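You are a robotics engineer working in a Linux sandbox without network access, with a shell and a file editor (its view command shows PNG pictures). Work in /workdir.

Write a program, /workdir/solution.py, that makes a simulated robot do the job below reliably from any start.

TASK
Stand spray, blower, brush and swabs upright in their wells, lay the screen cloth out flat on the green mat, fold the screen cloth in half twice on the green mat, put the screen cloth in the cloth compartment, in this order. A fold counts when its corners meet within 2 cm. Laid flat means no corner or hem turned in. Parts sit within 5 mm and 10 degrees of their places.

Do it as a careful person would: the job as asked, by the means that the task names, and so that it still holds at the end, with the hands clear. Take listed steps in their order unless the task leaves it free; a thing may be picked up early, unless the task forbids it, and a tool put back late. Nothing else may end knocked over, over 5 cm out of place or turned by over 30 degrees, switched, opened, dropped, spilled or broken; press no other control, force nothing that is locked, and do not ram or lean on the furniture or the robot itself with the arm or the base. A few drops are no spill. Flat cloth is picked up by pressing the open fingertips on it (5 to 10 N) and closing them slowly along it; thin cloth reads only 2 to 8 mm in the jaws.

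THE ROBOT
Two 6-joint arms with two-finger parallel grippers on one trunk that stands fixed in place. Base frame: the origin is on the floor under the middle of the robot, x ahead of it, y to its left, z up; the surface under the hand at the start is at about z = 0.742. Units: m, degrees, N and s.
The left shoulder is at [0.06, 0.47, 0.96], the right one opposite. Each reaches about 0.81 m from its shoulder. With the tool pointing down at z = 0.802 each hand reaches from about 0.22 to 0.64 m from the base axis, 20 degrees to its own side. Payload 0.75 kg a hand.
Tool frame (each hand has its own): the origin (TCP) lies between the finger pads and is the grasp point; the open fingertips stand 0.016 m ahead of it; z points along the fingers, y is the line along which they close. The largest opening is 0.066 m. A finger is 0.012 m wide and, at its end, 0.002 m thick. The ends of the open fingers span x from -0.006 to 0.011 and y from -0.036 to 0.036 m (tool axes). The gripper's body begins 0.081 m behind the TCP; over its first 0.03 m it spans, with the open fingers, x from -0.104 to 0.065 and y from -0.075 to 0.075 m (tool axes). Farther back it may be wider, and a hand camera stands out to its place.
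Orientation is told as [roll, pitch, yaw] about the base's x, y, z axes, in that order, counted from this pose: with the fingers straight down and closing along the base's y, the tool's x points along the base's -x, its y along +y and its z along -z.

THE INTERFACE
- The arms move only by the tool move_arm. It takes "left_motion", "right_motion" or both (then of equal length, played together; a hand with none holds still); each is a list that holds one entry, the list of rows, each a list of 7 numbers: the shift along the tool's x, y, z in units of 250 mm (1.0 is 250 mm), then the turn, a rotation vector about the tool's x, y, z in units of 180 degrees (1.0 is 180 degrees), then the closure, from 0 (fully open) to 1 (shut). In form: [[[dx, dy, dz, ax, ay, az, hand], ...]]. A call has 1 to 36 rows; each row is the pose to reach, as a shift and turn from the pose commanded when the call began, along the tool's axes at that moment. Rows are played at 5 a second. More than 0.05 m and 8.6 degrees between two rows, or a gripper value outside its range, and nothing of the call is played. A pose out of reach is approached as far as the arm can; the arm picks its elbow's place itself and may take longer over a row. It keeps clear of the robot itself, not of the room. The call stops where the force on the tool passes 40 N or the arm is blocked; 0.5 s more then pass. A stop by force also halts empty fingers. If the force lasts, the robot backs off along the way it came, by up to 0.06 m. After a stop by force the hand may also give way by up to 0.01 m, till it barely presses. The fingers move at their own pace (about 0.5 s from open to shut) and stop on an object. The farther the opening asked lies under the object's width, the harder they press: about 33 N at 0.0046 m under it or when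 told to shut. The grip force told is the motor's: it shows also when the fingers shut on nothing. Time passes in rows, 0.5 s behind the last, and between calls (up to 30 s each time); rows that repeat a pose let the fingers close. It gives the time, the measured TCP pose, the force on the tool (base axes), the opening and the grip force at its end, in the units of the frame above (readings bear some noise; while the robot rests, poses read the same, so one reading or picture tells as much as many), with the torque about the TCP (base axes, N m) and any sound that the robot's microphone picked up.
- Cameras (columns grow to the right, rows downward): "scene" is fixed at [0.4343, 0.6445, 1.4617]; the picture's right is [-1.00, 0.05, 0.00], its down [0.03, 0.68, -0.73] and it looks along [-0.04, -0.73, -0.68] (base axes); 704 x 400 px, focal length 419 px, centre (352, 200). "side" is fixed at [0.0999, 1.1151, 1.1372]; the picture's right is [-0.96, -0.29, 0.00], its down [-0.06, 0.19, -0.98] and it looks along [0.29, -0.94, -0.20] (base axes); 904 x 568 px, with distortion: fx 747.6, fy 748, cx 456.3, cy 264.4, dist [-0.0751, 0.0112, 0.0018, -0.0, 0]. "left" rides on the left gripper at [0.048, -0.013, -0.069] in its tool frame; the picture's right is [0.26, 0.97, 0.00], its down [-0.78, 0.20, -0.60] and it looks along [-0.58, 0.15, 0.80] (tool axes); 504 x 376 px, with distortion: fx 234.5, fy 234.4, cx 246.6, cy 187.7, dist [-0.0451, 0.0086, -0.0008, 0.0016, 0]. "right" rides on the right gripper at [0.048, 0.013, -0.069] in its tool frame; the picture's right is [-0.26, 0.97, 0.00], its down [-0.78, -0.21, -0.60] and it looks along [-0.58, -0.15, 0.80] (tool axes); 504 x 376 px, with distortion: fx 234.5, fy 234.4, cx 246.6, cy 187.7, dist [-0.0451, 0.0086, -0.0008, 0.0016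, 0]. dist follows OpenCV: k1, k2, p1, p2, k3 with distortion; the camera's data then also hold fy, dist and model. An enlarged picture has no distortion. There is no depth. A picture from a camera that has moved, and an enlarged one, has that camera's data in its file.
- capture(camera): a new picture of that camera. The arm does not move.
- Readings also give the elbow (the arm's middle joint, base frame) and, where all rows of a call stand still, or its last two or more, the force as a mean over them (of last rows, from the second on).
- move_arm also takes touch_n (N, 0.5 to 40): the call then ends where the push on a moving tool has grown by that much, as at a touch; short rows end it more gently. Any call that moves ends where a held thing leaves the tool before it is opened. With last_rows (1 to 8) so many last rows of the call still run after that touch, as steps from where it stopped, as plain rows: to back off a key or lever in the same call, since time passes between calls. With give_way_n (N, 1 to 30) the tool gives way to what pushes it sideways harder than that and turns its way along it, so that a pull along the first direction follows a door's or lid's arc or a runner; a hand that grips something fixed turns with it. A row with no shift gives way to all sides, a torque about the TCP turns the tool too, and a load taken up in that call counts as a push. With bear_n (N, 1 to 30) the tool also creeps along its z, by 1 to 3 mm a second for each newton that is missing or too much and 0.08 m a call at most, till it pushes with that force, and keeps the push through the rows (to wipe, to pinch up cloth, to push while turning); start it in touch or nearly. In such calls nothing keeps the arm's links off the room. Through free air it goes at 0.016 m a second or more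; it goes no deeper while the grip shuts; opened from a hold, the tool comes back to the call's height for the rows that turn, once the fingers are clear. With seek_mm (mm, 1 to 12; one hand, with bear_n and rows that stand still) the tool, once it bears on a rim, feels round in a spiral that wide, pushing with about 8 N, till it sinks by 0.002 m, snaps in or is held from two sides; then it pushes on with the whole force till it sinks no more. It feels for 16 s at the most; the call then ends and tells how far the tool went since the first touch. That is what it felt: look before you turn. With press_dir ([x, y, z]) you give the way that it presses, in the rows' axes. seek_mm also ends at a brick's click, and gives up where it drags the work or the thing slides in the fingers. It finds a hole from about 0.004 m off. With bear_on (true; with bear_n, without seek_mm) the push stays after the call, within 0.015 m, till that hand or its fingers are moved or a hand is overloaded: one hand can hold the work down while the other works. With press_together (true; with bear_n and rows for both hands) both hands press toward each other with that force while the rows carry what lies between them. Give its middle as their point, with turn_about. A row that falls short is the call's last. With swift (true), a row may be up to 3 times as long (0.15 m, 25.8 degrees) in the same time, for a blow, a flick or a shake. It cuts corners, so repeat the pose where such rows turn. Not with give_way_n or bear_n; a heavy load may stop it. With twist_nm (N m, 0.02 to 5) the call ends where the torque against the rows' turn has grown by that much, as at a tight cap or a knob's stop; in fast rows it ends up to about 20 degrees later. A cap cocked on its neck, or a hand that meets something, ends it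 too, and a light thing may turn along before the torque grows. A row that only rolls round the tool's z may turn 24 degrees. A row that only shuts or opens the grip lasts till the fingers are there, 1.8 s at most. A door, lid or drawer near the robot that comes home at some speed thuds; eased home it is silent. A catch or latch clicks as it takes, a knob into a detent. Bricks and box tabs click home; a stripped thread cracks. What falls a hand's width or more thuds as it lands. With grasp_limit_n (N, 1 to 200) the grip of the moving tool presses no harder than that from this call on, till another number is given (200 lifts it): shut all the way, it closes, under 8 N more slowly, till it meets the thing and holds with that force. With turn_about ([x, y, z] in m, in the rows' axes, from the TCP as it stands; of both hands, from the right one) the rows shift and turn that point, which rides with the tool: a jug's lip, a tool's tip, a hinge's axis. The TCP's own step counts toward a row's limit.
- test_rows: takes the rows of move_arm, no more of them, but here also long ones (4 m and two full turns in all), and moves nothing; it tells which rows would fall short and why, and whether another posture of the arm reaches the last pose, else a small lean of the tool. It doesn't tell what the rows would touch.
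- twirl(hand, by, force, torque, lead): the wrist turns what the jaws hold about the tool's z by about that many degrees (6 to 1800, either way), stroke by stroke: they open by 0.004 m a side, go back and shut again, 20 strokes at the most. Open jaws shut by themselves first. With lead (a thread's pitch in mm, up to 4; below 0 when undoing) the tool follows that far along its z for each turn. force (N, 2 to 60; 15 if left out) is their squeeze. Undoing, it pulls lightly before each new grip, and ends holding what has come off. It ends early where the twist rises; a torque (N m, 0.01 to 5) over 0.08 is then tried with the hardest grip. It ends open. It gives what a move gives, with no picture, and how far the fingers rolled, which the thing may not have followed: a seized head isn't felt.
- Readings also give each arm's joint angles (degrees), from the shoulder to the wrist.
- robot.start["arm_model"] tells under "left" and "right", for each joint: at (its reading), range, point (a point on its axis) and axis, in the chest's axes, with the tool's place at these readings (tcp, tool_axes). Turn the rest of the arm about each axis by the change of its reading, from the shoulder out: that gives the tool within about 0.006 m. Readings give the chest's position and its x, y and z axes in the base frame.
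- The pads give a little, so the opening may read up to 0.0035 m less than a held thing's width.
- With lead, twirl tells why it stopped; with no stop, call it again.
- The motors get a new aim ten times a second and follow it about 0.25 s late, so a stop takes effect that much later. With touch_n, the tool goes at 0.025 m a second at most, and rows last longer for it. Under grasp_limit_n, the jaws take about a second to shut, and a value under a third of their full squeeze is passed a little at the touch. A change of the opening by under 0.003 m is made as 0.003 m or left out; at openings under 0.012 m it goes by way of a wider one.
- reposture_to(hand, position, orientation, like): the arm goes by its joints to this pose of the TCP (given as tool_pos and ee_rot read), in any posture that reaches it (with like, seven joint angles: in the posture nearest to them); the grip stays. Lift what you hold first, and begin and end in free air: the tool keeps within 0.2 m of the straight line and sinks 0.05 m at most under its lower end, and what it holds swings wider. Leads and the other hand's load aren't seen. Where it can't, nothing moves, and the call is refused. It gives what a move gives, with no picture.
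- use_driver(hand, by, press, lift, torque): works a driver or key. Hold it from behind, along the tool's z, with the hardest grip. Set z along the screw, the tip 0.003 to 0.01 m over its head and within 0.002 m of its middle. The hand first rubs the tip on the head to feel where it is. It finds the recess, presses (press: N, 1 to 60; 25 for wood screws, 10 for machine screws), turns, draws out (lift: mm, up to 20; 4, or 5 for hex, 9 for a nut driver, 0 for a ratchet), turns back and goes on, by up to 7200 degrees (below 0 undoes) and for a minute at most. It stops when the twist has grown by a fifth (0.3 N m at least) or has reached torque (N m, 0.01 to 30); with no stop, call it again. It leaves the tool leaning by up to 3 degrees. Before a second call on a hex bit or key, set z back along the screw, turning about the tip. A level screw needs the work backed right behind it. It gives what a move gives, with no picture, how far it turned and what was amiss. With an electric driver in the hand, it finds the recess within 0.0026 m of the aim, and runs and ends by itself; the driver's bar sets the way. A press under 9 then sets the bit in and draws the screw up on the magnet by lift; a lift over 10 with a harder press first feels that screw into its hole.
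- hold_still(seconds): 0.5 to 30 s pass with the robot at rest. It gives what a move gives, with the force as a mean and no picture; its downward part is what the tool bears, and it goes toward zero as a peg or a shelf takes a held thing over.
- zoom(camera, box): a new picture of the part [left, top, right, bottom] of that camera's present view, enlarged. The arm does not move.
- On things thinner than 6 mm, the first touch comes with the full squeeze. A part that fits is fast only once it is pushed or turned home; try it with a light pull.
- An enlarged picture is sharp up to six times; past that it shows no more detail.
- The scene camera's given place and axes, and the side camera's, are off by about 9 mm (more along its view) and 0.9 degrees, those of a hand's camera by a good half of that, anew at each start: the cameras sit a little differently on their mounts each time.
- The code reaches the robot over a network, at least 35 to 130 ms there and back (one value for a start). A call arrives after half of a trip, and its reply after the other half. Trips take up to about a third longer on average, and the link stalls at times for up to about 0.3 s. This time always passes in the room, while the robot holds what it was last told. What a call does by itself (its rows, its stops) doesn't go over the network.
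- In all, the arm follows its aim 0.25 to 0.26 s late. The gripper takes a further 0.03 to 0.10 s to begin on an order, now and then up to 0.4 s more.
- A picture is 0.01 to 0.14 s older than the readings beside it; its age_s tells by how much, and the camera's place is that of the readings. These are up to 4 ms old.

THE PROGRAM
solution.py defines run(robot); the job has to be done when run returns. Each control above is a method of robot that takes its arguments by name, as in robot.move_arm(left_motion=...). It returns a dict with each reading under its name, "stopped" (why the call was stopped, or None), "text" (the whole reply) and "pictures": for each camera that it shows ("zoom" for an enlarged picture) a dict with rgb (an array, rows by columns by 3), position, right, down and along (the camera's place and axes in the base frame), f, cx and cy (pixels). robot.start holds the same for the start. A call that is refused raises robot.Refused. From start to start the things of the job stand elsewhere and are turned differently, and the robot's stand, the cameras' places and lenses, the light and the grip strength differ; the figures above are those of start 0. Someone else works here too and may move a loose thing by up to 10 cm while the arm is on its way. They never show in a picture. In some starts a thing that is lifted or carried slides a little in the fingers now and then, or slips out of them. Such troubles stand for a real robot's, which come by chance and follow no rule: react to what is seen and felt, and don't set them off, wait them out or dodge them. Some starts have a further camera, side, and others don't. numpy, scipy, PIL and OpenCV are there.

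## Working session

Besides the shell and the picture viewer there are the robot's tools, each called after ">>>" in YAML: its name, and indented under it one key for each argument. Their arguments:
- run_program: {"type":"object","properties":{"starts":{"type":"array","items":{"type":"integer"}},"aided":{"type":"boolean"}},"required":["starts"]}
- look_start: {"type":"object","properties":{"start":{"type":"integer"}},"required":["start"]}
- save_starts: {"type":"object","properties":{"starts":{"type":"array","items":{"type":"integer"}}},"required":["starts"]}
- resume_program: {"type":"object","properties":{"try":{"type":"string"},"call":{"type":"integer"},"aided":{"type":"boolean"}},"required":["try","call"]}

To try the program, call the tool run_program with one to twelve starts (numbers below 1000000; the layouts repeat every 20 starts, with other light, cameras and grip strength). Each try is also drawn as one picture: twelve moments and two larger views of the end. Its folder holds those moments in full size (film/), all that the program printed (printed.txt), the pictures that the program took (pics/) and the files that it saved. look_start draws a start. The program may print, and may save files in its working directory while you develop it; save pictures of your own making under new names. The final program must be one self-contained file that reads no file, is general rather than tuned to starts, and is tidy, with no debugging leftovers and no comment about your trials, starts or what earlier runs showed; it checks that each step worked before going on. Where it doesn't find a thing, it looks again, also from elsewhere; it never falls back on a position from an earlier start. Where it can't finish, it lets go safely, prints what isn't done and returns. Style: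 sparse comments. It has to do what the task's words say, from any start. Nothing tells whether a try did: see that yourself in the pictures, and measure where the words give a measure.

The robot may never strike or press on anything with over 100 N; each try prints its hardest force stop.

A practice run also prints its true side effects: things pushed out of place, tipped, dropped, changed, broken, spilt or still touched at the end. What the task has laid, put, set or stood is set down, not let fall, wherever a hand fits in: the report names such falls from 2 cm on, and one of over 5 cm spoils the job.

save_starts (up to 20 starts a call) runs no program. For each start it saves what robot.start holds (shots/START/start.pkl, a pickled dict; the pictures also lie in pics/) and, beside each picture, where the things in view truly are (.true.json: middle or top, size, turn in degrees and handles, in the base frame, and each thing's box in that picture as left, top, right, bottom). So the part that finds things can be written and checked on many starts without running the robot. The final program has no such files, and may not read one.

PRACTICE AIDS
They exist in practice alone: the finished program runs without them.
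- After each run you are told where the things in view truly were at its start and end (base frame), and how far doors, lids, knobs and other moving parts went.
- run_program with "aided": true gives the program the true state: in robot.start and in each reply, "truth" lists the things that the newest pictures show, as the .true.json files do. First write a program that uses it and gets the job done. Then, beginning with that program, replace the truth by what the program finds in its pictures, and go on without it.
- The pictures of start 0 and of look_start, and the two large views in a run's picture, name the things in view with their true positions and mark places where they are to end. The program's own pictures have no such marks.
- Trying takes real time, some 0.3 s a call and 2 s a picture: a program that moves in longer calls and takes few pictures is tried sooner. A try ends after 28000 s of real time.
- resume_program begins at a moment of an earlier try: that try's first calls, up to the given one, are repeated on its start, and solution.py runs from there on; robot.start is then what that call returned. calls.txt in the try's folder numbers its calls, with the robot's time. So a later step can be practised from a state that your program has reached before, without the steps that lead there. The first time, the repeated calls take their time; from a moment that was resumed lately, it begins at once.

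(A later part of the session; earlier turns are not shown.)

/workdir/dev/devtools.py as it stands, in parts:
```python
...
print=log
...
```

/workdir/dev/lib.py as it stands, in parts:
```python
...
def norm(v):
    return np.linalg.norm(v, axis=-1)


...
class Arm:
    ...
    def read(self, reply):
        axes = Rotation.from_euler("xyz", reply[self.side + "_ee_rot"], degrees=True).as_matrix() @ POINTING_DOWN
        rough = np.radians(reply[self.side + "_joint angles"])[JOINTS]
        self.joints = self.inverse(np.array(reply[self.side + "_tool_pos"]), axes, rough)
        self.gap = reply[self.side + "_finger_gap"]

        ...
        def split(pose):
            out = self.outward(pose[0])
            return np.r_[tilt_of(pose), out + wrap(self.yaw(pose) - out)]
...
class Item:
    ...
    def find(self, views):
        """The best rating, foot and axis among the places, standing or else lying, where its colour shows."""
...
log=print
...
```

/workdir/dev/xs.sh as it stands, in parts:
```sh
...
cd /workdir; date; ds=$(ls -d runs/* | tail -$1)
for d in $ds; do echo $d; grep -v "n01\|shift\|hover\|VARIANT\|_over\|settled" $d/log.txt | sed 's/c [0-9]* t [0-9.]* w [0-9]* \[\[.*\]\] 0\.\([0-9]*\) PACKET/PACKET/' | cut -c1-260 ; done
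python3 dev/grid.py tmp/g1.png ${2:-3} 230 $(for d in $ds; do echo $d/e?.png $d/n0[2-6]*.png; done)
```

View /tmp/g.png

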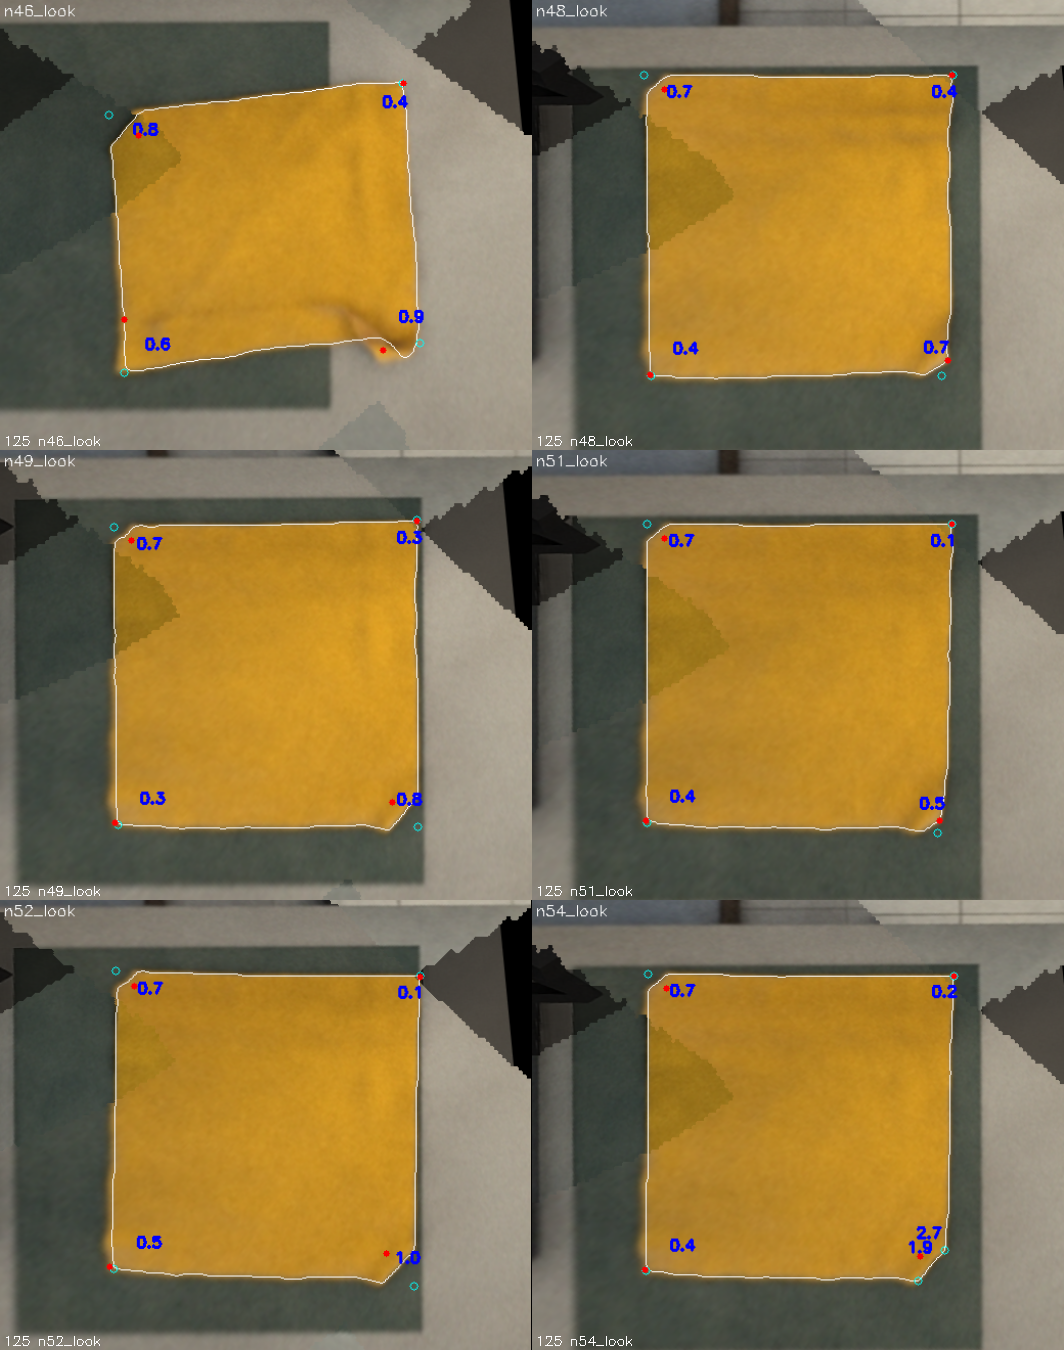

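```bash
cd /workdir && cat /tmp/pk.py; python3 /tmp/pk.py 'runs/128_*'
```

```text
import re,sys,glob,numpy as np
for f in sorted(glob.glob(sys.argv[1]+'/log.txt')):
    L=open(f,errors='ignore').read().split('\n')
    idx=[i for i,l in enumerate(L) if 'STRIP' in l and '_look' in l]
    if not idx: continue
    print(f)
    order=None
    rows=[l for l in L[idx[-1]:] if re.match(r'n\d+_',l) and '[[' in l or l.startswith(('scooped','pinched','EXTRA','misfit','off'))]
    c0=np.array(eval(re.search(r'\[\[.*?\]\]',rows[0]).group()))
    left=np.argsort(-c0[:,1])[:2]; right=np.argsort(c0[:,1])[:2]
    # first-fold bottom layer from hung note
    for l in rows:
        if not l.startswith('n'): print('     ',l[:110]); continue
        c=np.array(eval(re.search(r'\[\[.*?\]\]',l).group()))
        b=c[left].mean(0)
        print('  %-12s'%l.split()[0],(b*1000).round(0),' '.join('%d:%s'%(k,np.round((c[k]-[b[0],b[1],.742])*1000).astype(int).tolist()) for k in [*sorted(left),*sorted(right)]), 'max %.0f'%(1000*np.linalg.norm(c[:,None]-c,axis=-1).max()), l[l.find("('area"):] if "('area" in l else '')
runs/128_start120/log.txt
  n60_look     [461.  50. 746.] 1:[-2, 0, 3] 2:[2, 0, 6] 0:[-2, -298, 1] 3:[0, -297, 3] max 298 ('area 0.509', [0.149, 0.301])
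      misfit 0.147 0.294 [0.005 0.004] -0.7
      scooped 0.0031 0.026922768417558748
  n61_scooped  [460.  44. 747.] 1:[-2, 0, 4] 2:[2, 0, 6] 0:[-15, -292, 15] 3:[-10, -293, 19] max 293 
  n62_flipped  [460.  44. 746.] 1:[-2, 0, 3] 2:[2, 0, 5] 0:[-14, -39, 6] 3:[-3, 1, 6] max 42 
      pinched [('right', 0.002)]
  n63_pinched  [460.  49. 746.] 1:[-2, 0, 3] 2:[2, 0, 5] 0:[-13, -48, 15] 3:[-3, 2, 5] max 52 
  n64_moved    [462.  50. 746.] 1:[-2, 0, 3] 2:[2, 0, 5] 0:[-7, -27, 8] 3:[-2, 3, 5] max 31 
  n65_evened   [462.  45. 746.] 1:[-2, 0, 3] 2:[2, 0, 5] 0:[-4, -28, 7] 3:[-2, 1, 6] max 29 
  n66_look     [462.  45. 746.] 1:[-2, 0, 3] 2:[2, 0, 5] 0:[-4, -28, 7] 3:[-2, 1, 6] max 29 ('area 0.248', [0.157, 0.145])
      misfit 0.147 0.147 [0.012 0.005] -0.9
      scooped 0.0082 0.024134555130832017
  n67_scooped  [464.  49. 746.] 1:[-2, 0, 3] 2:[2, 0, 5] 0:[-5, -27, 8] 3:[-3, 1, 6] max 28 
  n68_inside   [ 450. -369.  748.] 1:[-1, -1, 5] 2:[1, 1, 7] 0:[-3, -8, 9] 3:[-5, 0, 8] max 10 
  n73_stowed   [ 450. -369.  748.] 1:[-1, -1, 5] 2:[1, 1, 7] 0:[-3, -9, 9] 3:[-5, 0, 8] max 11 ('area 0.248', [0.153, 0.148])
      off [-0.004  0.006] 4.1443127554182695 (np.float64(0.007604539683465472), np.float64(0.004549146592357654))
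runs/128_start121/log.txt
  n52_look     [460.  -8. 746.] 2:[1, 8, 1] 3:[-1, -8, 7] 0:[-20, -298, 8] 1:[-2, -288, 9] max 306 ('area 0.507', [0.15, 0.305])
      misfit 0.147 0.294 [0.008 0.012] -1.0
      scooped 0.0032 0.025585245150485852
  n53_scooped  [462. -14. 746.] 2:[-1, 10, 1] 3:[1, -10, 7] 0:[-32, -284, 23] 1:[-7, -279, 14] max 295 
  n54_flipped  [462. -13. 746.] 2:[-1, 9, 1] 3:[1, -9, 8] 0:[-30, 18, 10] 1:[-10, -15, 5] max 40 
      pinched [('right', 0.0019)]
  n55_pinched  [462. -13. 746.] 2:[-1, 9, 1] 3:[1, -9, 8] 0:[-29, 17, 10] 1:[-23, -18, 8] max 39 
  n56_moved    [462. -12. 746.] 2:[-1, 8, 1] 3:[1, -8, 7] 0:[-28, 20, 11] 1:[-17, 2, 4] max 41 
  n57_evened   [463. -11. 746.] 2:[-1, 8, 1] 3:[1, -8, 6] 0:[-28, 20, 4] 1:[-1, -1, 3] max 40 
  n58_look     [463. -11. 746.] 2:[-1, 8, 1] 3:[1, -8, 6] 0:[-28, 20, 4] 1:[-1, -1, 3] max 40 ('area 0.250', [0.154, 0.158])
      misfit 0.147 0.147 [0.021 0.017] 2.0
      scooped 0.0019 0.02392214342844258
  n59_scooped  [462.  -7. 746.] 2:[-1, 8, 1] 3:[1, -8, 7] 0:[-28, 22, 4] 1:[-6, -14, 5] max 42 
  n60_inside   [ 466. -418.  748.] 2:[0, 9, 3] 3:[0, -9, 10] 0:[-36, 11, 21] 1:[-16, -31, 9] max 47 
  n65_stowed   [ 466. -416.  748.] 2:[0, 9, 3] 3:[0, -9, 10] 0:[-36, 10, 20] 1:[-14, -29, 8] max 46 ('area 0.251', [0.153, 0.156])
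      off [0.002 0.018] 0.8453368178392537 (np.float64(0.015873686580877622), np.float64(0.010680064797975392))
runs/128_start122/log.txt
  n46_look     [462.  50. 746.] 1:[-2, -3, 1] 2:[2, 2, 8] 0:[-1, -298, 1] 3:[-1, -294, 11] max 301 ('area 0.506', [0.151, 0.3])
      misfit 0.147 0.294 [0.006 0.004] -0.7
      scooped 0.0044 0.025627335497643816
  n47_scooped  [461.  44. 746.] 1:[-2, -2, 1] 2:[2, 2, 7] 0:[-15, -294, 5] 3:[-7, -287, 27] max 296 
  n48_flipped  [461.  44. 744.] 1:[-2, -2, 1] 2:[2, 3, 2] 0:[-4, 16, 11] 3:[-1, 18, 1] max 22 
  n49_look     [461.  44. 744.] 1:[-2, -2, 1] 2:[2, 3, 2] 0:[-4, 16, 11] 3:[-1, 18, 1] max 22 ('area 0.253', [0.156, 0.148])
      misfit 0.147 0.147 [0.009 0.004] 0.0
      scooped 0.0051 0.02541665606484283
  n50_scooped  [464.  56. 744.] 1:[-2, -3, 1] 2:[2, 3, 3] 0:[-2, 8, 12] 3:[-2, 15, 1] max 18 
  n51_inside   [ 448. -374.  746.] 1:[-2, -1, 3] 2:[2, 1, 5] 0:[1, 1, 14] 3:[-4, 12, 4] max 15 
  n56_stowed   [ 448. -374.  746.] 1:[-2, -1, 3] 2:[2, 1, 5] 0:[1, 1, 14] 3:[-4, 12, 3] max 16 ('area 0.252', [0.155, 0.156])
      off [-0.001  0.008] 5.547748037569008 (np.float64(0.012605615125095782), np.float64(0.010722784811150573))
runs/128_start123/log.txt
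  n52_look     [463.  44. 752.] 0:[-1, 1, 8] 3:[1, -1, 11] 1:[-8, -296, 1] 2:[-7, -292, 4] max 296 ('area 0.509', [0.151, 0.3])
      misfit 0.147 0.294 [0.005 0.005] -1.8
      scooped 0.0052 0.026823842284370184
  n53_scooped  [462.  40. 752.] 0:[-1, 1, 8] 3:[1, -1, 11] 1:[-17, -292, 1] 2:[-12, -288, 17] max 294 
  n54_flipped  [462.  42. 746.] 0:[-1, 0, 3] 3:[1, 0, 5] 1:[0, 12, 15] 2:[1, 14, 4] max 17 
  n55_look     [462.  42. 746.] 0:[-1, 0, 3] 3:[1, 0, 5] 1:[0, 12, 15] 2:[1, 14, 4] max 17 ('area 0.254', [0.154, 0.15])
      misfit 0.147 0.147 [0.007 0.006] 0.0
      scooped 0.0065 0.022823710403028
  n56_scooped  [466.  51. 746.] 0:[-1, 0, 3] 3:[1, 0, 5] 1:[-1, 4, 16] 2:[-1, 13, 5] max 14 
  n57_inside   [ 453. -388.  746.] 0:[-1, 1, 4] 3:[1, -1, 5] 1:[4, -5, 18] 2:[-1, 9, 6] max 18 
  n62_stowed   [ 453. -388.  746.] 0:[-1, 1, 4] 3:[1, -1, 5] 1:[4, -4, 18] 2:[-1, 10, 6] max 18 ('area 0.258', [0.156, 0.155])
      off [ 0.005 -0.004] 3.3340027631735722 (np.float64(0.007261380699025766), np.float64(0.011971409662033325))
runs/128_start124/log.txt
  n66_look     [461.  49. 747.] 2:[-2, 3, 1] 3:[2, -3, 9] 0:[2, -296, 3] 1:[-1, -295, 1] max 299 ('area 0.506', [0.15, 0.3])
      misfit 0.147 0.294 [0.005 0.006] 0.4
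      scooped 0.0024 0.02248749736060705
  n67_scooped  [461.  42. 747.] 2:[-2, 4, 1] 3:[2, -3, 9] 0:[-10, -296, 16] 1:[-24, -294, 1] max 299 
  n68_flipped  [462.  41. 746.] 2:[-2, 3, 1] 3:[2, -3, 8] 0:[-7, 6, 9] 1:[-18, -12, 11] max 24 
      pinched [('right', 0.002)]
  n69_pinched  [462.  42. 746.] 2:[-3, 3, 1] 3:[3, -3, 6] 0:[-7, 5, 5] 1:[-15, -24, 7] max 30 
  n70_moved    [462.  42. 745.] 2:[-3, 3, 1] 3:[3, -2, 5] 0:[-5, 7, 4] 1:[-14, 1, 7] max 16 
  n71_evened   [463.  40. 745.] 2:[-3, 3, 1] 3:[3, -2, 5] 0:[-4, 8, 4] 1:[-9, 10, 11] max 18 
  n72_look     [463.  40. 745.] 2:[-3, 3, 1] 3:[3, -2, 5] 0:[-4, 8, 4] 1:[-9, 10, 11] max 18 ('area 0.235', [0.153, 0.144])
      misfit 0.147 0.147 [0.025 0.009] 1.5
      scooped 0.0076 0.02277993432163547
  n73_scooped  [466.  50. 744.] 2:[-3, 2, 1] 3:[3, -3, 4] 0:[-3, 6, 4] 1:[-6, 2, 8] max 11 
  n74_inside   [ 467. -376.  747.] 2:[-2, 1, 3] 3:[2, -1, 7] 0:[-3, 4, 8] 1:[-7, -8, 10] max 13 
  n79_stowed   [ 467. -376.  747.] 2:[-2, 1, 3] 3:[2, -1, 7] 0:[-3, 4, 7] 1:[-6, -8, 10] max 13 ('area 0.249', [0.15, 0.15])
      off [0.006 0.007] 0.6143639263490428 (np.float64(0.010968701115450091), np.float64(0.003941417446704829))
runs/128_start126/log.txt
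  n52_look     [462.  50. 743.] 0:[-4, 1, 1] 1:[4, -1, 1] 2:[4, -297, 6] 3:[-5, -295, 1] max 298 ('area 0.503', [0.149, 0.299])
      misfit 0.147 0.294 [0.006 0.004] -0.4
      scooped 0.0025 0.026550835882201897
  n53_scooped  [462.  45. 743.] 0:[-4, 2, 1] 1:[4, -2, 1] 2:[-10, -285, 34] 3:[-29, -282, 30] max 289 
  n54_flipped  [462.  46. 743.] 0:[-4, 2, 1] 1:[4, -2, 1] 2:[-3, 1, 15] 3:[-19, -10, 16] max 28 
      pinched [('right', 0.0021)]
  n55_pinched  [462.  46. 743.] 0:[-4, 1, 1] 1:[4, -1, 1] 2:[-3, 4, 10] 3:[-34, -11, 15] max 41 
  n56_moved    [462.  48. 743.] 0:[-4, 1, 1] 1:[4, -1, 1] 2:[-2, 6, 10] 3:[-37, 5, 24] max 47 
  n57_evened   [464.  48. 743.] 0:[-4, 1, 1] 1:[4, -1, 1] 2:[-1, 5, 6] 3:[-8, 4, 21] max 23 
  n58_look     [464.  48. 743.] 0:[-4, 1, 1] 1:[4, -1, 1] 2:[-1, 5, 6] 3:[-8, 4, 21] max 23 ('area 0.234', [0.155, 0.14])
      misfit 0.147 0.147 [0.019 0.005] 3.5
      scooped 0.01 0.024811918646794936
  n59_scooped  [466.  58. 743.] 0:[-4, 1, 1] 1:[3, 0, 1] 2:[-1, 7, 6] 3:[-6, 1, 21] max 22 
  n60_inside   [ 461. -366.  746.] 0:[-2, -1, 3] 1:[2, 1, 4] 2:[0, 1, 9] 3:[-7, -4, 22] max 21 
  n65_stowed   [ 461. -366.  746.] 0:[-2, -1, 3] 1:[2, 1, 4] 2:[0, 1, 9] 3:[-6, -5, 22] max 20 ('area 0.249', [0.152, 0.15])
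      off [0.006 0.009] 4.34392931114661 (np.float64(0.007866748600144469), np.float64(0.003853342589001205))
runs/128_start127/log.txt
  n49_look     [461.  50. 745.] 2:[-2, 0, 1] 3:[2, 0, 5] 0:[2, -296, 2] 1:[-3, -297, 1] max 297 ('area 0.505', [0.15, 0.298])
      misfit 0.147 0.294 [0.007 0.004] 0.0
      scooped 0.0041 0.025352527217209785
  n50_scooped  [460.  45. 745.] 2:[-2, 0, 1] 3:[2, 0, 5] 0:[-8, -292, 16] 1:[-13, -292, 14] max 293 
  n51_flipped  [460.  45. 745.] 2:[-3, 0, 1] 3:[3, 0, 5] 0:[-3, 1, 9] 1:[-10, -5, 14] max 16 
      pinched [('right', 0.0019)]
  n52_pinched  [461.  46. 744.] 2:[-2, 0, 1] 3:[2, 0, 4] 0:[-1, 1, 6] 1:[-24, -9, 9] max 28 
  n53_moved    [461.  47. 744.] 2:[-2, 0, 1] 3:[2, 0, 4] 0:[-1, 2, 8] 1:[-7, -4, 10] max 12 
  n54_evened   [462.  46. 744.] 2:[-3, 1, 1] 3:[3, -1, 4] 0:[-2, 3, 6] 1:[-2, 1, 10] max 9 
  n55_look     [462.  46. 744.] 2:[-3, 1, 1] 3:[3, -1, 4] 0:[-2, 3, 6] 1:[-2, 1, 10] max 9 ('area 0.240', [0.153, 0.143])
      misfit 0.147 0.147 [0.013 0.004] 0.4
      scooped 0.0078 0.024286549462559114
  n56_scooped  [464.  52. 744.] 2:[-2, 0, 1] 3:[2, 0, 4] 0:[-1, 4, 6] 1:[-3, -1, 9] max 8 
  n57_inside   [ 448. -372.  748.] 2:[-2, -1, 4] 3:[2, 1, 7] 0:[-1, 3, 10] 1:[-4, -9, 11] max 11 
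  n62_stowed   [ 448. -371.  748.] 2:[-2, -1, 4] 3:[2, 1, 7] 0:[-1, 2, 10] 1:[-4, -9, 11] max 12 ('area 0.247', [0.151, 0.148])
      off [0.001 0.009] 3.3699392094638796 (np.float64(0.010014459937873865), np.float64(0.005922027575476346))
runs/128_start128/log.txt
  n49_look     [462.  49. 746.] 0:[3, 2, 6] 3:[-3, -2, 1] 1:[-1, -291, 8] 2:[-2, -299, 1] max 301 ('area 0.501', [0.148, 0.3])
      misfit 0.147 0.294 [0.007 0.007] -0.2
      scooped 0.0027 0.02297162077819617
  n50_scooped  [462.  42. 745.] 0:[3, 2, 5] 3:[-3, -1, 1] 1:[-26, -288, 19] 2:[-31, -276, 17] max 292 
  n51_flipped  [463.  42. 746.] 0:[2, 2, 6] 3:[-2, -1, 1] 1:[-8, 15, 4] 2:[-25, 5, 8] max 27 
      pinched [('right', 0.002)]
  n52_pinched  [463.  42. 745.] 0:[2, 2, 5] 3:[-2, -1, 1] 1:[-7, 16, 4] 2:[-35, -3, 9] max 38 
  n53_moved    [463.  42. 744.] 0:[2, 2, 4] 3:[-2, -1, 1] 1:[-5, 18, 2] 2:[-25, 16, 14] max 32 
  n54_evened   [463.  42. 745.] 0:[2, 2, 5] 3:[-2, -1, 1] 1:[-5, 16, 3] 2:[-6, 25, 1] max 26 
  n55_look     [463.  42. 745.] 0:[2, 2, 5] 3:[-2, -1, 1] 1:[-5, 16, 3] 2:[-6, 25, 1] max 26 ('area 0.247', [0.154, 0.151])
      misfit 0.147 0.147 [0.02 0.01] 0.0
      scooped 0.0105 0.02350217691464579
  n56_scooped  [464.  51. 744.] 0:[2, 2, 4] 3:[-2, -2, 1] 1:[-6, 17, 1] 2:[-8, 22, 1] max 25 
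  n57_inside   [ 446. -388.  746.] 0:[2, 2, 6] 3:[-2, -2, 3] 1:[-5, 16, 3] 2:[-9, 19, 4] max 22 
  n62_stowed   [ 446. -388.  746.] 0:[2, 2, 6] 3:[-2, -2, 3] 1:[-5, 16, 3] 2:[-7, 18, 4] max 21 ('area 0.257', [0.155, 0.153])
      off [-0.003  0.002] 8.020095227334693 (np.float64(0.003932731188357852), np.float64(0.008756381321726596))
runs/128_start129/log.txt
  n72_look     [460.  42. 750.] 1:[-6, -6, 11] 2:[6, 6, 5] 0:[5, -288, 8] 3:[3, -289, 1] max 295 ('area 0.508', [0.151, 0.299])
      misfit 0.147 0.294 [0.004 0.007] -0.8
      scooped 0.0051 0.02392314401793318
  n73_scooped  [460.  37. 750.] 1:[-6, -6, 11] 2:[6, 6, 5] 0:[1, -274, 39] 3:[-15, -280, 7] max 287 
  n74_flipped  [459.  37. 746.] 1:[-6, -6, 5] 2:[6, 6, 4] 0:[5, 24, 6] 3:[-3, 11, 25] max 32 
  n75_look     [459.  37. 746.] 1:[-6, -6, 5] 2:[6, 6, 4] 0:[5, 24, 6] 3:[-3, 11, 25] max 32 ('area 0.251', [0.153, 0.147])
      misfit 0.147 0.147 [0.008 0.004] 0.0
      scooped 0.0088 0.02361994403668227
  n76_scooped  [461.  46. 747.] 1:[-6, -6, 6] 2:[6, 6, 4] 0:[3, 24, 5] 3:[-2, 8, 23] max 31 
  n77_inside   [ 457. -400.  749.] 1:[-6, -7, 7] 2:[6, 6, 7] 0:[5, 20, 11] 3:[2, 2, 25] max 29 
  n82_stowed   [ 457. -400.  749.] 1:[-6, -7, 7] 2:[6, 7, 7] 0:[4, 21, 10] 3:[2, 2, 25] max 30 ('area 0.255', [0.154, 0.156])
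      off [ 0.007 -0.001] 0.472271097868429 (np.float64(0.008371010278894808), np.float64(0.007109954910065714))
runs/128_start130/log.txt
  n65_look     [465.  50. 748.] 1:[-1, -1, 5] 2:[1, 1, 7] 0:[-5, -299, 1] 3:[1, -294, 2] max 300 ('area 0.507', [0.15, 0.3])
      misfit 0.147 0.294 [0.006 0.005] -0.1
      scooped 0.0065 0.026068640753300468
  n66_scooped  [464.  44. 748.] 1:[-2, -1, 5] 2:[2, 1, 7] 0:[-17, -294, 8] 3:[-8, -290, 12] max 296 
  n67_flipped  [465.  44. 747.] 1:[-1, -1, 4] 2:[1, 1, 6] 0:[-7, 11, 15] 3:[-2, 15, 7] max 17 
  n68_look     [465.  44. 747.] 1:[-1, -1, 4] 2:[1, 1, 6] 0:[-7, 11, 15] 3:[-2, 15, 7] max 17 ('area 0.251', [0.156, 0.148])
      misfit 0.147 0.147 [0.016 0.008] 0.0
      scooped 0.0077 0.02305342690577557
  n69_scooped  [464.  54. 747.] 1:[-1, -2, 4] 2:[1, 2, 6] 0:[-5, 4, 13] 3:[-3, 13, 8] max 15 
  n70_inside   [ 438. -384.  749.] 1:[-1, -1, 6] 2:[1, 1, 8] 0:[-6, 7, 15] 3:[-7, 12, 9] max 15 
  n75_stowed   [ 438. -384.  749.] 1:[-1, -1, 6] 2:[1, 1, 8] 0:[-5, 5, 15] 3:[-6, 12, 9] max 14 ('area 0.255', [0.154, 0.153])
      off [-0.007 -0.007] 14.175168148157184 (np.float64(0.00925148531235026), np.float64(0.006621115472485762))
runs/128_start131/log.txt
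  n52_look     [460.  44. 748.] 1:[-1, -2, 12] 2:[1, 3, 1] 0:[5, -292, 1] 3:[-6, -294, 1] max 296 ('area 0.506', [0.15, 0.3])
      misfit 0.147 0.294 [0.007 0.007] 0.0
      scooped 0.0043 0.026523811056824078
  n53_scooped  [458.  39. 748.] 1:[-1, -3, 12] 2:[1, 3, 1] 0:[-13, -287, 4] 3:[-17, -289, 5] max 293 
  n54_flipped  [460.  41. 744.] 1:[1, -1, 3] 2:[-1, 1, 1] 0:[2, 24, 6] 3:[-5, 8, 15] max 25 
  n55_look     [460.  41. 744.] 1:[1, -1, 3] 2:[-1, 1, 1] 0:[2, 24, 6] 3:[-5, 8, 15] max 25 ('area 0.261', [0.154, 0.156])
      misfit 0.147 0.147 [0.01  0.007] 0.0
      scooped 0.0032 0.023840804597651352
  n56_scooped  [462.  50. 745.] 1:[1, -1, 5] 2:[-1, 1, 1] 0:[-2, 23, 9] 3:[-7, 6, 14] max 24 
  n57_inside   [ 458. -394.  746.] 1:[1, -1, 6] 2:[-1, 1, 3] 0:[1, 18, 11] 3:[-1, 2, 12] max 19 
  n62_stowed   [ 458. -394.  746.] 1:[1, -1, 6] 2:[-1, 1, 3] 0:[1, 18, 11] 3:[-1, 2, 12] max 19 ('area 0.257', [0.153, 0.159])
      off [ 0.001 -0.008] 4.383239885878524 (np.float64(0.011549290288743741), np.float64(0.006142154069006727))
```

```bash
cd /workdir && for d in runs/128_*; do echo == $d; grep -A1 "FLAT sides" $d/log.txt | grep -v "^--" | sed -e 's/c [0-9]* t [0-9.]* w [0-9]* //' -e 's/\[0\.06[0-9]*, 0\.06[0-9]*\].*//' | paste - - | cut -c1-230 | head -8; done
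```

```text
== runs/128_start120
n57_look [[0.283, -0.245, 0.745], [0.279, 0.052, 0.743], [0.576, 0.054, 0.743], [0.578, -0.242, 0.743]] 1.0 FLAT sides [1, 3, 3, 2] z [3, 1, 1, 1] top 5 	misfit 0.294 0.294 [0.004 0.005] 0.6
n58_look [[0.284, -0.245, 0.745], [0.28, 0.051, 0.743], [0.576, 0.054, 0.743], [0.579, -0.243, 0.743]] 1.0 FLAT sides [1, 2, 2, 3] z [3, 1, 1, 1] top 5 	misfit 0.294 0.294 [0.004 0.004] 0.7
== runs/128_start121
n46_look [[0.542, -0.321, 0.744], [0.276, -0.29, 0.743], [0.286, 0.005, 0.743], [0.577, -0.034, 0.748]] 0.95 FLAT sides [-5, -26, 1, 0] z [2, 1, 1, 6] top 16 	misfit 0.294 0.294 [0.032 0.007] -6.7
n47_look [[0.57, -0.31, 0.744], [0.278, -0.293, 0.743], [0.292, 0.0, 0.744], [0.584, -0.03, 0.748]] 0.97 FLAT sides [-14, -2, -1, 0] z [2, 1, 2, 6] top 14 	misfit 0.294 0.294 [0.014 0.006] -3.3
n49_look [[0.575, -0.292, 0.744], [0.281, -0.291, 0.743], [0.28, 0.005, 0.744], [0.574, -0.002, 0.748]] 0.99 FLAT sides [-4, 0, 2, 0] z [2, 1, 2, 6] top 8 	misfit 0.294 0.294 [0.006 0.005] -0.4
n50_look [[0.572, -0.291, 0.744], [0.278, -0.287, 0.743], [0.279, 0.008, 0.744], [0.575, 0.0, 0.747]] 1.0 FLAT sides [-3, 0, 1, 2] z [2, 1, 2, 5] top 7 	misfit 0.294 0.294 [0.007 0.005] -0.9
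== runs/128_start122
n42_look [[0.295, -0.244, 0.743], [0.283, 0.046, 0.752], [0.517, 0.091, 0.748], [0.557, -0.199, 0.754]] 0.87 FLAT sides [-28, -4, -56, -1] z [1, 10, 6, 12] top 18 	misfit 0.294 0.294 [0.054 0.006] 8.1
n43_look [[0.299, -0.243, 0.743], [0.296, 0.045, 0.752], [0.581, 0.07, 0.746], [0.59, -0.224, 0.755]] 0.99 FLAT sides [-2, -6, -8, 0] z [1, 10, 4, 13] top 13 	misfit 0.294 0.294 [0.007 0.01 ] 2.4
n44_look [[0.299, -0.243, 0.743], [0.29, 0.05, 0.75], [0.582, 0.07, 0.745], [0.593, -0.225, 0.751]] 0.99 FLAT sides [1, -1, -1, 1] z [1, 8, 3, 9] top 9 	misfit 0.294 0.294 [0.008 0.003] 2.1
== runs/128_start123
n48_look [[0.275, 0.051, 0.743], [0.28, -0.244, 0.752], [0.568, -0.207, 0.743], [0.521, 0.077, 0.759]] 0.93 FLAT sides [-46, 1, -3, -6] z [1, 10, 1, 17] top 19 	misfit 0.294 0.294 [0.046 0.007] 7.5
n49_look [[0.286, 0.055, 0.743], [0.289, -0.238, 0.752], [0.58, -0.236, 0.743], [0.578, 0.056, 0.75]] 1.0 FLAT sides [-2, -1, -3, -2] z [1, 10, 1, 8] top 10 	misfit 0.294 0.294 [0.007 0.005] -0.0
n50_look [[0.286, 0.056, 0.743], [0.289, -0.238, 0.752], [0.579, -0.236, 0.743], [0.58, 0.057, 0.751]] 1.0 FLAT sides [0, 0, -4, -1] z [1, 10, 1, 9] top 10 	misfit 0.294 0.294 [0.005 0.005] -0.0
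== runs/128_start124
n43_look [[0.281, 0.052, 0.746], [0.574, 0.051, 0.743], [0.575, -0.239, 0.743], [0.282, -0.243, 0.748]] 0.98 FLAT sides [1, -1, -4, -1] z [4, 1, 1, 6] top 7 	misfit 0.294 0.294 [0.012 0.004] -0.3
n44_look [[0.281, 0.053, 0.746], [0.575, 0.051, 0.743], [0.574, -0.241, 0.743], [0.281, -0.242, 0.748]] 0.98 FLAT sides [1, 0, -2, -1] z [4, 1, 1, 6] top 7 	misfit 0.294 0.294 [0.01  0.005] -0.6
n57_look [[0.578, -0.24, 0.743], [0.287, -0.237, 0.744], [0.279, 0.045, 0.743], [0.572, 0.051, 0.75]] 0.95 FLAT sides [-3, -3, -12, -1] z [1, 2, 1, 8] top 23 	misfit 0.294 0.294 [0.025 0.019] 1.5
n58_look [[0.597, -0.23, 0.743], [0.305, -0.247, 0.744], [0.288, 0.044, 0.743], [0.582, 0.048, 0.75]] 0.97 FLAT sides [-16, -2, -3, 0] z [1, 2, 1, 8] top 13 	misfit 0.294 0.294 [0.02  0.005] 3.5
n60_look [[0.532, -0.275, 0.743], [0.279, -0.245, 0.743], [0.279, 0.052, 0.743], [0.571, 0.016, 0.751]] 0.95 FLAT sides [0, -39, 3, 0] z [1, 1, 1, 9] top 21 	misfit 0.294 0.294 [0.04  0.007] -6.2
n61_look [[0.588, -0.247, 0.743], [0.302, -0.258, 0.744], [0.286, 0.037, 0.743], [0.58, 0.039, 0.749]] 0.98 FLAT sides [-8, -8, 1, 0] z [1, 2, 1, 7] top 13 	misfit 0.294 0.294 [0.018 0.005] 2.6
n63_look [[0.574, -0.245, 0.743], [0.28, -0.244, 0.744], [0.281, 0.052, 0.743], [0.573, 0.048, 0.75]] 0.98 FLAT sides [-1, 0, 2, -2] z [1, 2, 1, 8] top 8 	misfit 0.294 0.294 [0.008 0.005] -0.3
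n64_look [[0.572, -0.246, 0.743], [0.279, -0.242, 0.744], [0.281, 0.055, 0.743], [0.575, 0.051, 0.749]] 0.98 FLAT sides [3, -1, 3, 0] z [1, 2, 1, 7] top 9 	misfit 0.294 0.294 [0.004 0.005] -0.4
== runs/128_start125
n48_look [[0.572, -0.243, 0.743], [0.293, -0.229, 0.743], [0.279, 0.052, 0.743], [0.558, 0.048, 0.743]] 0.97 FLAT sides [-3, -15, -13, -15] z [1, 1, 1, 1] top 15 	misfit 0.294 0.294 [0.011 0.013] 0.0
n49_look [[0.588, -0.221, 0.743], [0.312, -0.205, 0.743], [0.293, 0.074, 0.743], [0.568, 0.05, 0.743]] 1.0 FLAT sides [-22, -18, -14, -18] z [1, 1, 1, 1] top 11 	misfit 0.294 0.294 [0.005 0.02 ] 0.2
n51_look [[0.569, -0.247, 0.743], [0.293, -0.229, 0.743], [0.279, 0.052, 0.743], [0.569, 0.04, 0.743]] 0.99 FLAT sides [-7, -17, -13, -4] z [1, 1, 1, 1] top 13 	misfit 0.294 0.294 [0.007 0.012] -0.2
n52_look [[0.584, -0.225, 0.743], [0.309, -0.201, 0.743], [0.3, 0.079, 0.743], [0.571, 0.046, 0.743]] 0.99 FLAT sides [-23, -18, -14, -21] z [1, 1, 1, 1] top 11 	misfit 0.294 0.294 [0.005 0.02 ] -1.2
n54_look [[0.568, -0.249, 0.743], [0.293, -0.228, 0.743], [0.281, 0.053, 0.743], [0.555, 0.02, 0.743]] 0.99 FLAT sides [-25, -18, -13, -18] z [1, 1, 1, 1] top 11 	misfit 0.294 0.294 [0.006 0.021] -0.5
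n55_look [[0.572, -0.24, 0.743], [0.298, -0.215, 0.743], [0.291, 0.067, 0.743], [0.561, 0.03, 0.743]] 0.99 FLAT sides [-24, -19, -12, -21] z [1, 1, 1, 1] top 9 	misfit 0.294 0.294 [0.006 0.02 ] -1.5
n57_look [[0.571, -0.247, 0.743], [0.294, -0.23, 0.743], [0.28, 0.051, 0.743], [0.554, 0.022, 0.743]] 0.98 FLAT sides [-24, -16, -13, -18] z [1, 1, 1, 1] top 10 	misfit 0.294 0.294 [0.005 0.02 ] 0.0
n58_look [[0.589, -0.227, 0.743], [0.314, -0.203, 0.743], [0.305, 0.077, 0.743], [0.577, 0.044, 0.743]] 1.0 FLAT sides [-23, -18, -14, -20] z [1, 1, 1, 1] top 10 	misfit 0.294 0.294 [0.005 0.02 ] -1.2
== runs/128_start126
n46_look [[0.28, 0.054, 0.743], [0.528, 0.083, 0.743], [0.575, -0.209, 0.744], [0.283, -0.241, 0.752]] 0.92 FLAT sides [1, -44, 2, 0] z [1, 1, 2, 10] top 22 	misfit 0.294 0.294 [0.046 0.011] 6.7
n47_look [[0.298, 0.06, 0.745], [0.592, 0.04, 0.743], [0.583, -0.245, 0.743], [0.291, -0.235, 0.752]] 0.98 FLAT sides [1, 1, -9, -2] z [3, 1, 1, 10] top 10 	misfit 0.294 0.294 [0.015 0.005] -2.3
n49_look [[0.28, 0.052, 0.744], [0.576, 0.051, 0.743], [0.577, -0.243, 0.743], [0.286, -0.241, 0.752]] 0.98 FLAT sides [-1, 2, 0, -3] z [2, 1, 1, 10] top 10 	misfit 0.294 0.294 [0.008 0.005] 0.3
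n50_look [[0.28, 0.053, 0.744], [0.576, 0.052, 0.743], [0.577, -0.243, 0.744], [0.284, -0.24, 0.752]] 0.98 FLAT sides [-1, 2, 1, -1] z [2, 1, 2, 10] top 10 	misfit 0.294 0.294 [0.007 0.006] 0.0
== runs/128_start127
n42_look [[0.567, -0.252, 0.743], [0.276, -0.244, 0.743], [0.279, 0.047, 0.743], [0.573, 0.042, 0.743]] 0.97 FLAT sides [0, -3, -3, 0] z [1, 1, 1, 1] top 14 	misfit 0.294 0.294 [0.015 0.011] -1.3
n46_look [[0.569, -0.25, 0.743], [0.276, -0.244, 0.743], [0.28, 0.051, 0.743], [0.573, 0.046, 0.744]] 1.0 FLAT sides [2, -1, 1, -1] z [1, 1, 1, 2] top 7 	misfit 0.294 0.294 [0.006 0.005] -0.7
n47_look [[0.589, -0.229, 0.743], [0.297, -0.219, 0.743], [0.307, 0.077, 0.743], [0.603, 0.067, 0.745]] 1.0 FLAT sides [2, -2, 2, 2] z [1, 1, 1, 3] top 7 	misfit 0.294 0.294 [0.004 0.005] -1.9
== runs/128_start128
n45_look [[0.574, 0.053, 0.746], [0.566, -0.234, 0.749], [0.276, -0.246, 0.743], [0.278, 0.05, 0.743]] 1.0 FLAT sides [2, -7, -4, 2] z [4, 7, 1, 1] top 7 	misfit 0.294 0.294 [0.013 0.005] 0.0
n46_look [[0.589, 0.044, 0.746], [0.58, -0.244, 0.749], [0.287, -0.249, 0.743], [0.294, 0.048, 0.743]] 1.0 FLAT sides [1, -6, -1, 3] z [4, 7, 1, 1] top 10 	misfit 0.294 0.294 [0.011 0.005] -1.6
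n47_look [[0.593, 0.046, 0.746], [0.579, -0.244, 0.747], [0.286, -0.245, 0.743], [0.297, 0.05, 0.743]] 1.0 FLAT sides [2, -4, -1, 1] z [4, 5, 1, 1] top 7 	misfit 0.294 0.294 [0.009 0.004] -2.2
== runs/128_start129
n61_look [[0.558, 0.055, 0.748], [0.291, 0.02, 0.757], [0.284, -0.24, 0.743], [0.562, -0.222, 0.758]] 0.92 FLAT sides [-17, -25, -34, -15] z [6, 15, 1, 16] top 21 	misfit 0.294 0.294 [0.031 0.017] 3.1
n62_look [[0.594, 0.032, 0.748], [0.32, 0.032, 0.756], [0.29, -0.231, 0.743], [0.57, -0.228, 0.759]] 0.89 FLAT sides [-33, -20, -29, -14] z [6, 14, 1, 17] top 28 	misfit 0.294 0.294 [0.036 0.02 ] -2.5
n66_look [[0.569, -0.201, 0.747], [0.504, 0.073, 0.751], [0.278, 0.052, 0.743], [0.29, -0.234, 0.755]] 0.89 FLAT sides [-13, -12, -67, -7] z [5, 9, 1, 13] top 17 	misfit 0.294 0.294 [0.055 0.013] 9.3
n67_look [[0.578, -0.235, 0.748], [0.576, 0.04, 0.751], [0.3, 0.069, 0.743], [0.297, -0.216, 0.757]] 0.97 FLAT sides [-12, -19, -16, -9] z [6, 9, 1, 15] top 15 	misfit 0.294 0.294 [0.017 0.012] -3.8
n69_look [[0.574, -0.242, 0.747], [0.559, 0.038, 0.751], [0.278, 0.052, 0.743], [0.291, -0.234, 0.755]] 0.98 FLAT sides [-11, -14, -13, -7] z [5, 9, 1, 13] top 13 	misfit 0.294 0.294 [0.009 0.012] -0.3
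n70_look [[0.583, -0.229, 0.747], [0.575, 0.054, 0.751], [0.293, 0.068, 0.743], [0.295, -0.221, 0.756]] 0.99 FLAT sides [-6, -11, -12, -5] z [5, 9, 1, 14] top 14 	misfit 0.294 0.294 [0.004 0.012] -1.4
== runs/128_start130
n62_look [[0.292, -0.245, 0.743], [0.278, 0.051, 0.743], [0.572, 0.068, 0.747], [0.585, -0.225, 0.743]] 1.0 FLAT sides [0, 2, 1, -1] z [1, 1, 5, 1] top 8 	misfit 0.294 0.294 [0.007 0.004] 2.8
n63_look [[0.291, -0.245, 0.743], [0.278, 0.051, 0.743], [0.572, 0.069, 0.746], [0.585, -0.225, 0.743]] 1.0 FLAT sides [1, 2, 1, 0] z [1, 1, 4, 1] top 8 	misfit 0.294 0.294 [0.006 0.005] 2.6
== runs/128_start131
n48_look [[0.574, -0.247, 0.743], [0.568, 0.039, 0.753], [0.279, 0.051, 0.746], [0.279, -0.244, 0.744]] 0.98 FLAT sides [1, -8, -5, 1] z [1, 11, 4, 2] top 11 	misfit 0.294 0.294 [0.014 0.004] -0.3
n49_look [[0.586, -0.245, 0.743], [0.577, 0.044, 0.754], [0.287, 0.05, 0.747], [0.29, -0.244, 0.744]] 0.99 FLAT sides [2, -5, -4, 0] z [1, 12, 5, 2] top 12 	misfit 0.294 0.294 [0.009 0.007] 0.0
n50_look [[0.586, -0.244, 0.743], [0.583, 0.048, 0.752], [0.29, 0.053, 0.747], [0.29, -0.241, 0.744]] 0.99 FLAT sides [2, -2, -1, 0] z [1, 10, 5, 2] top 10 	misfit 0.294 0.294 [0.005 0.005] -0.6
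```

```bash
cd /workdir && cat > /tmp/st.py <<'E'
import re,glob,numpy as np
S=[];P=[]
for f in sorted(glob.glob('runs/1[0-2]*/log.txt')):
    L=open(f,errors='ignore').read().split('\n')
    for i,l in enumerate(L[:-1]):
        if re.match(r'n\d+_look',l) and '[[' in l and L[i+1].startswith('misfit 0.147'):
            c=np.array(eval(re.search(r'\[\[.*?\]\]',l).group()))
            m=re.search(r'\[(.*?)\]',L[i+1]).group(1).split()
            if 'inf' in m: continue
            m=[float(x) for x in m]
            box=eval(l[l.find("('area"):])
            if L[i+1].startswith('misfit 0.147 0.294'):
                o=np.argsort(c[:,1]); d=max(np.linalg.norm(c[o[0]]-c[o[1]]),np.linalg.norm(c[o[2]]-c[o[3]]))
                S.append((round(d*1000),m,box,f[5:17]))
            else:
                P.append((round(1000*np.linalg.norm(c[:,None]-c,axis=-1).max()),m,box,f[5:17]))
print('strips');[print(s) for s in sorted(S)]
print('packets');[print(s) for s in sorted(P)]
E
python3 /tmp/st.py
```

```text
strips
(5, [0.005, 0.004], ('area 0.509', [0.149, 0.301]), '128_start120')
(5, [0.005, 0.005], ('area 0.509', [0.151, 0.3]), '128_start123')
(5, [0.007, 0.005], ('area 0.500', [0.15, 0.299]), '120_start116')
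(6, [0.007, 0.004], ('area 0.505', [0.15, 0.298]), '128_start127')
(6, [0.008, 0.007], ('area 0.499', [0.149, 0.299]), '128_start124')
(7, [0.003, 0.006], ('area 0.511', [0.151, 0.3]), '120_start117')
(7, [0.006, 0.008], ('area 0.506', [0.15, 0.301]), '120_start110')
(8, [0.006, 0.005], ('area 0.507', [0.15, 0.3]), '128_start130')
(8, [0.006, 0.007], ('area 0.502', [0.148, 0.3]), '120_start111')
(9, [0.007, 0.005], ('area 0.503', [0.148, 0.3]), '120_start117')
(9, [0.009, 0.01], ('area 0.498', [0.15, 0.299]), '120_start113')
(10, [0.006, 0.004], ('area 0.503', [0.149, 0.299]), '128_start126')
(11, [0.005, 0.006], ('area 0.506', [0.15, 0.3]), '128_start124')
(11, [0.006, 0.004], ('area 0.503', [0.149, 0.3]), '120_start115')
(11, [0.006, 0.004], ('area 0.506', [0.151, 0.3]), '128_start122')
(11, [0.007, 0.007], ('area 0.501', [0.148, 0.3]), '128_start128')
(11, [0.008, 0.009], ('area 0.500', [0.149, 0.3]), '120_start118')
(12, [0.007, 0.007], ('area 0.506', [0.15, 0.3]), '128_start131')
(14, [0.006, 0.009], ('area 0.500', [0.149, 0.3]), '120_start108')
(14, [0.007, 0.012], ('area 0.506', [0.149, 0.305]), '120_start112')
(18, [0.004, 0.007], ('area 0.508', [0.151, 0.299]), '128_start129')
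(21, [0.008, 0.012], ('area 0.507', [0.15, 0.305]), '128_start121')
packets
(9, [0.013, 0.004], ('area 0.240', [0.153, 0.143]), '128_start127')
(11, [0.013, 0.005], ('area 0.247', [0.155, 0.143]), '120_start116')
(15, [0.016, 0.009], ('area 0.246', [0.16, 0.141]), '120_start115')
(16, [0.012, 0.005], ('area 0.251', [0.157, 0.144]), '120_start117')
(17, [0.007, 0.006], ('area 0.254', [0.154, 0.15]), '128_start123')
(17, [0.016, 0.008], ('area 0.251', [0.156, 0.148]), '128_start130')
(17, [0.02, 0.006], ('area 0.236', [0.156, 0.141]), '120_start111')
(18, [0.025, 0.009], ('area 0.235', [0.153, 0.144]), '128_start124')
(19, [0.008, 0.01], ('area 0.256', [0.157, 0.149]), '120_start110')
(20, [0.017, 0.004], ('area 0.237', [0.155, 0.14]), '120_start112')
(22, [0.009, 0.004], ('area 0.253', [0.156, 0.148]), '128_start122')
(22, [0.015, 0.006], ('area 0.248', [0.161, 0.144]), '120_start108')
(23, [0.019, 0.005], ('area 0.234', [0.155, 0.14]), '128_start126')
(25, [0.01, 0.007], ('area 0.261', [0.154, 0.156]), '128_start131')
(26, [0.02, 0.01], ('area 0.247', [0.154, 0.151]), '128_start128')
(27, [0.008, 0.005], ('area 0.251', [0.154, 0.146]), '120_start113')
(28, [0.043, 0.015], ('area 0.219', [0.16, 0.138]), '128_start124')
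(29, [0.012, 0.005], ('area 0.248', [0.157, 0.145]), '128_start120')
(32, [0.008, 0.004], ('area 0.251', [0.153, 0.147]), '128_start129')
(40, [0.021, 0.017], ('area 0.250', [0.154, 0.158]), '128_start121')
(168, [0.098, 0.067], ('area 0.325', [0.195, 0.207]), '120_start117')
(291, [0.154, 0.025], ('area 0.435', [0.151, 0.303]), '120_start118')
```

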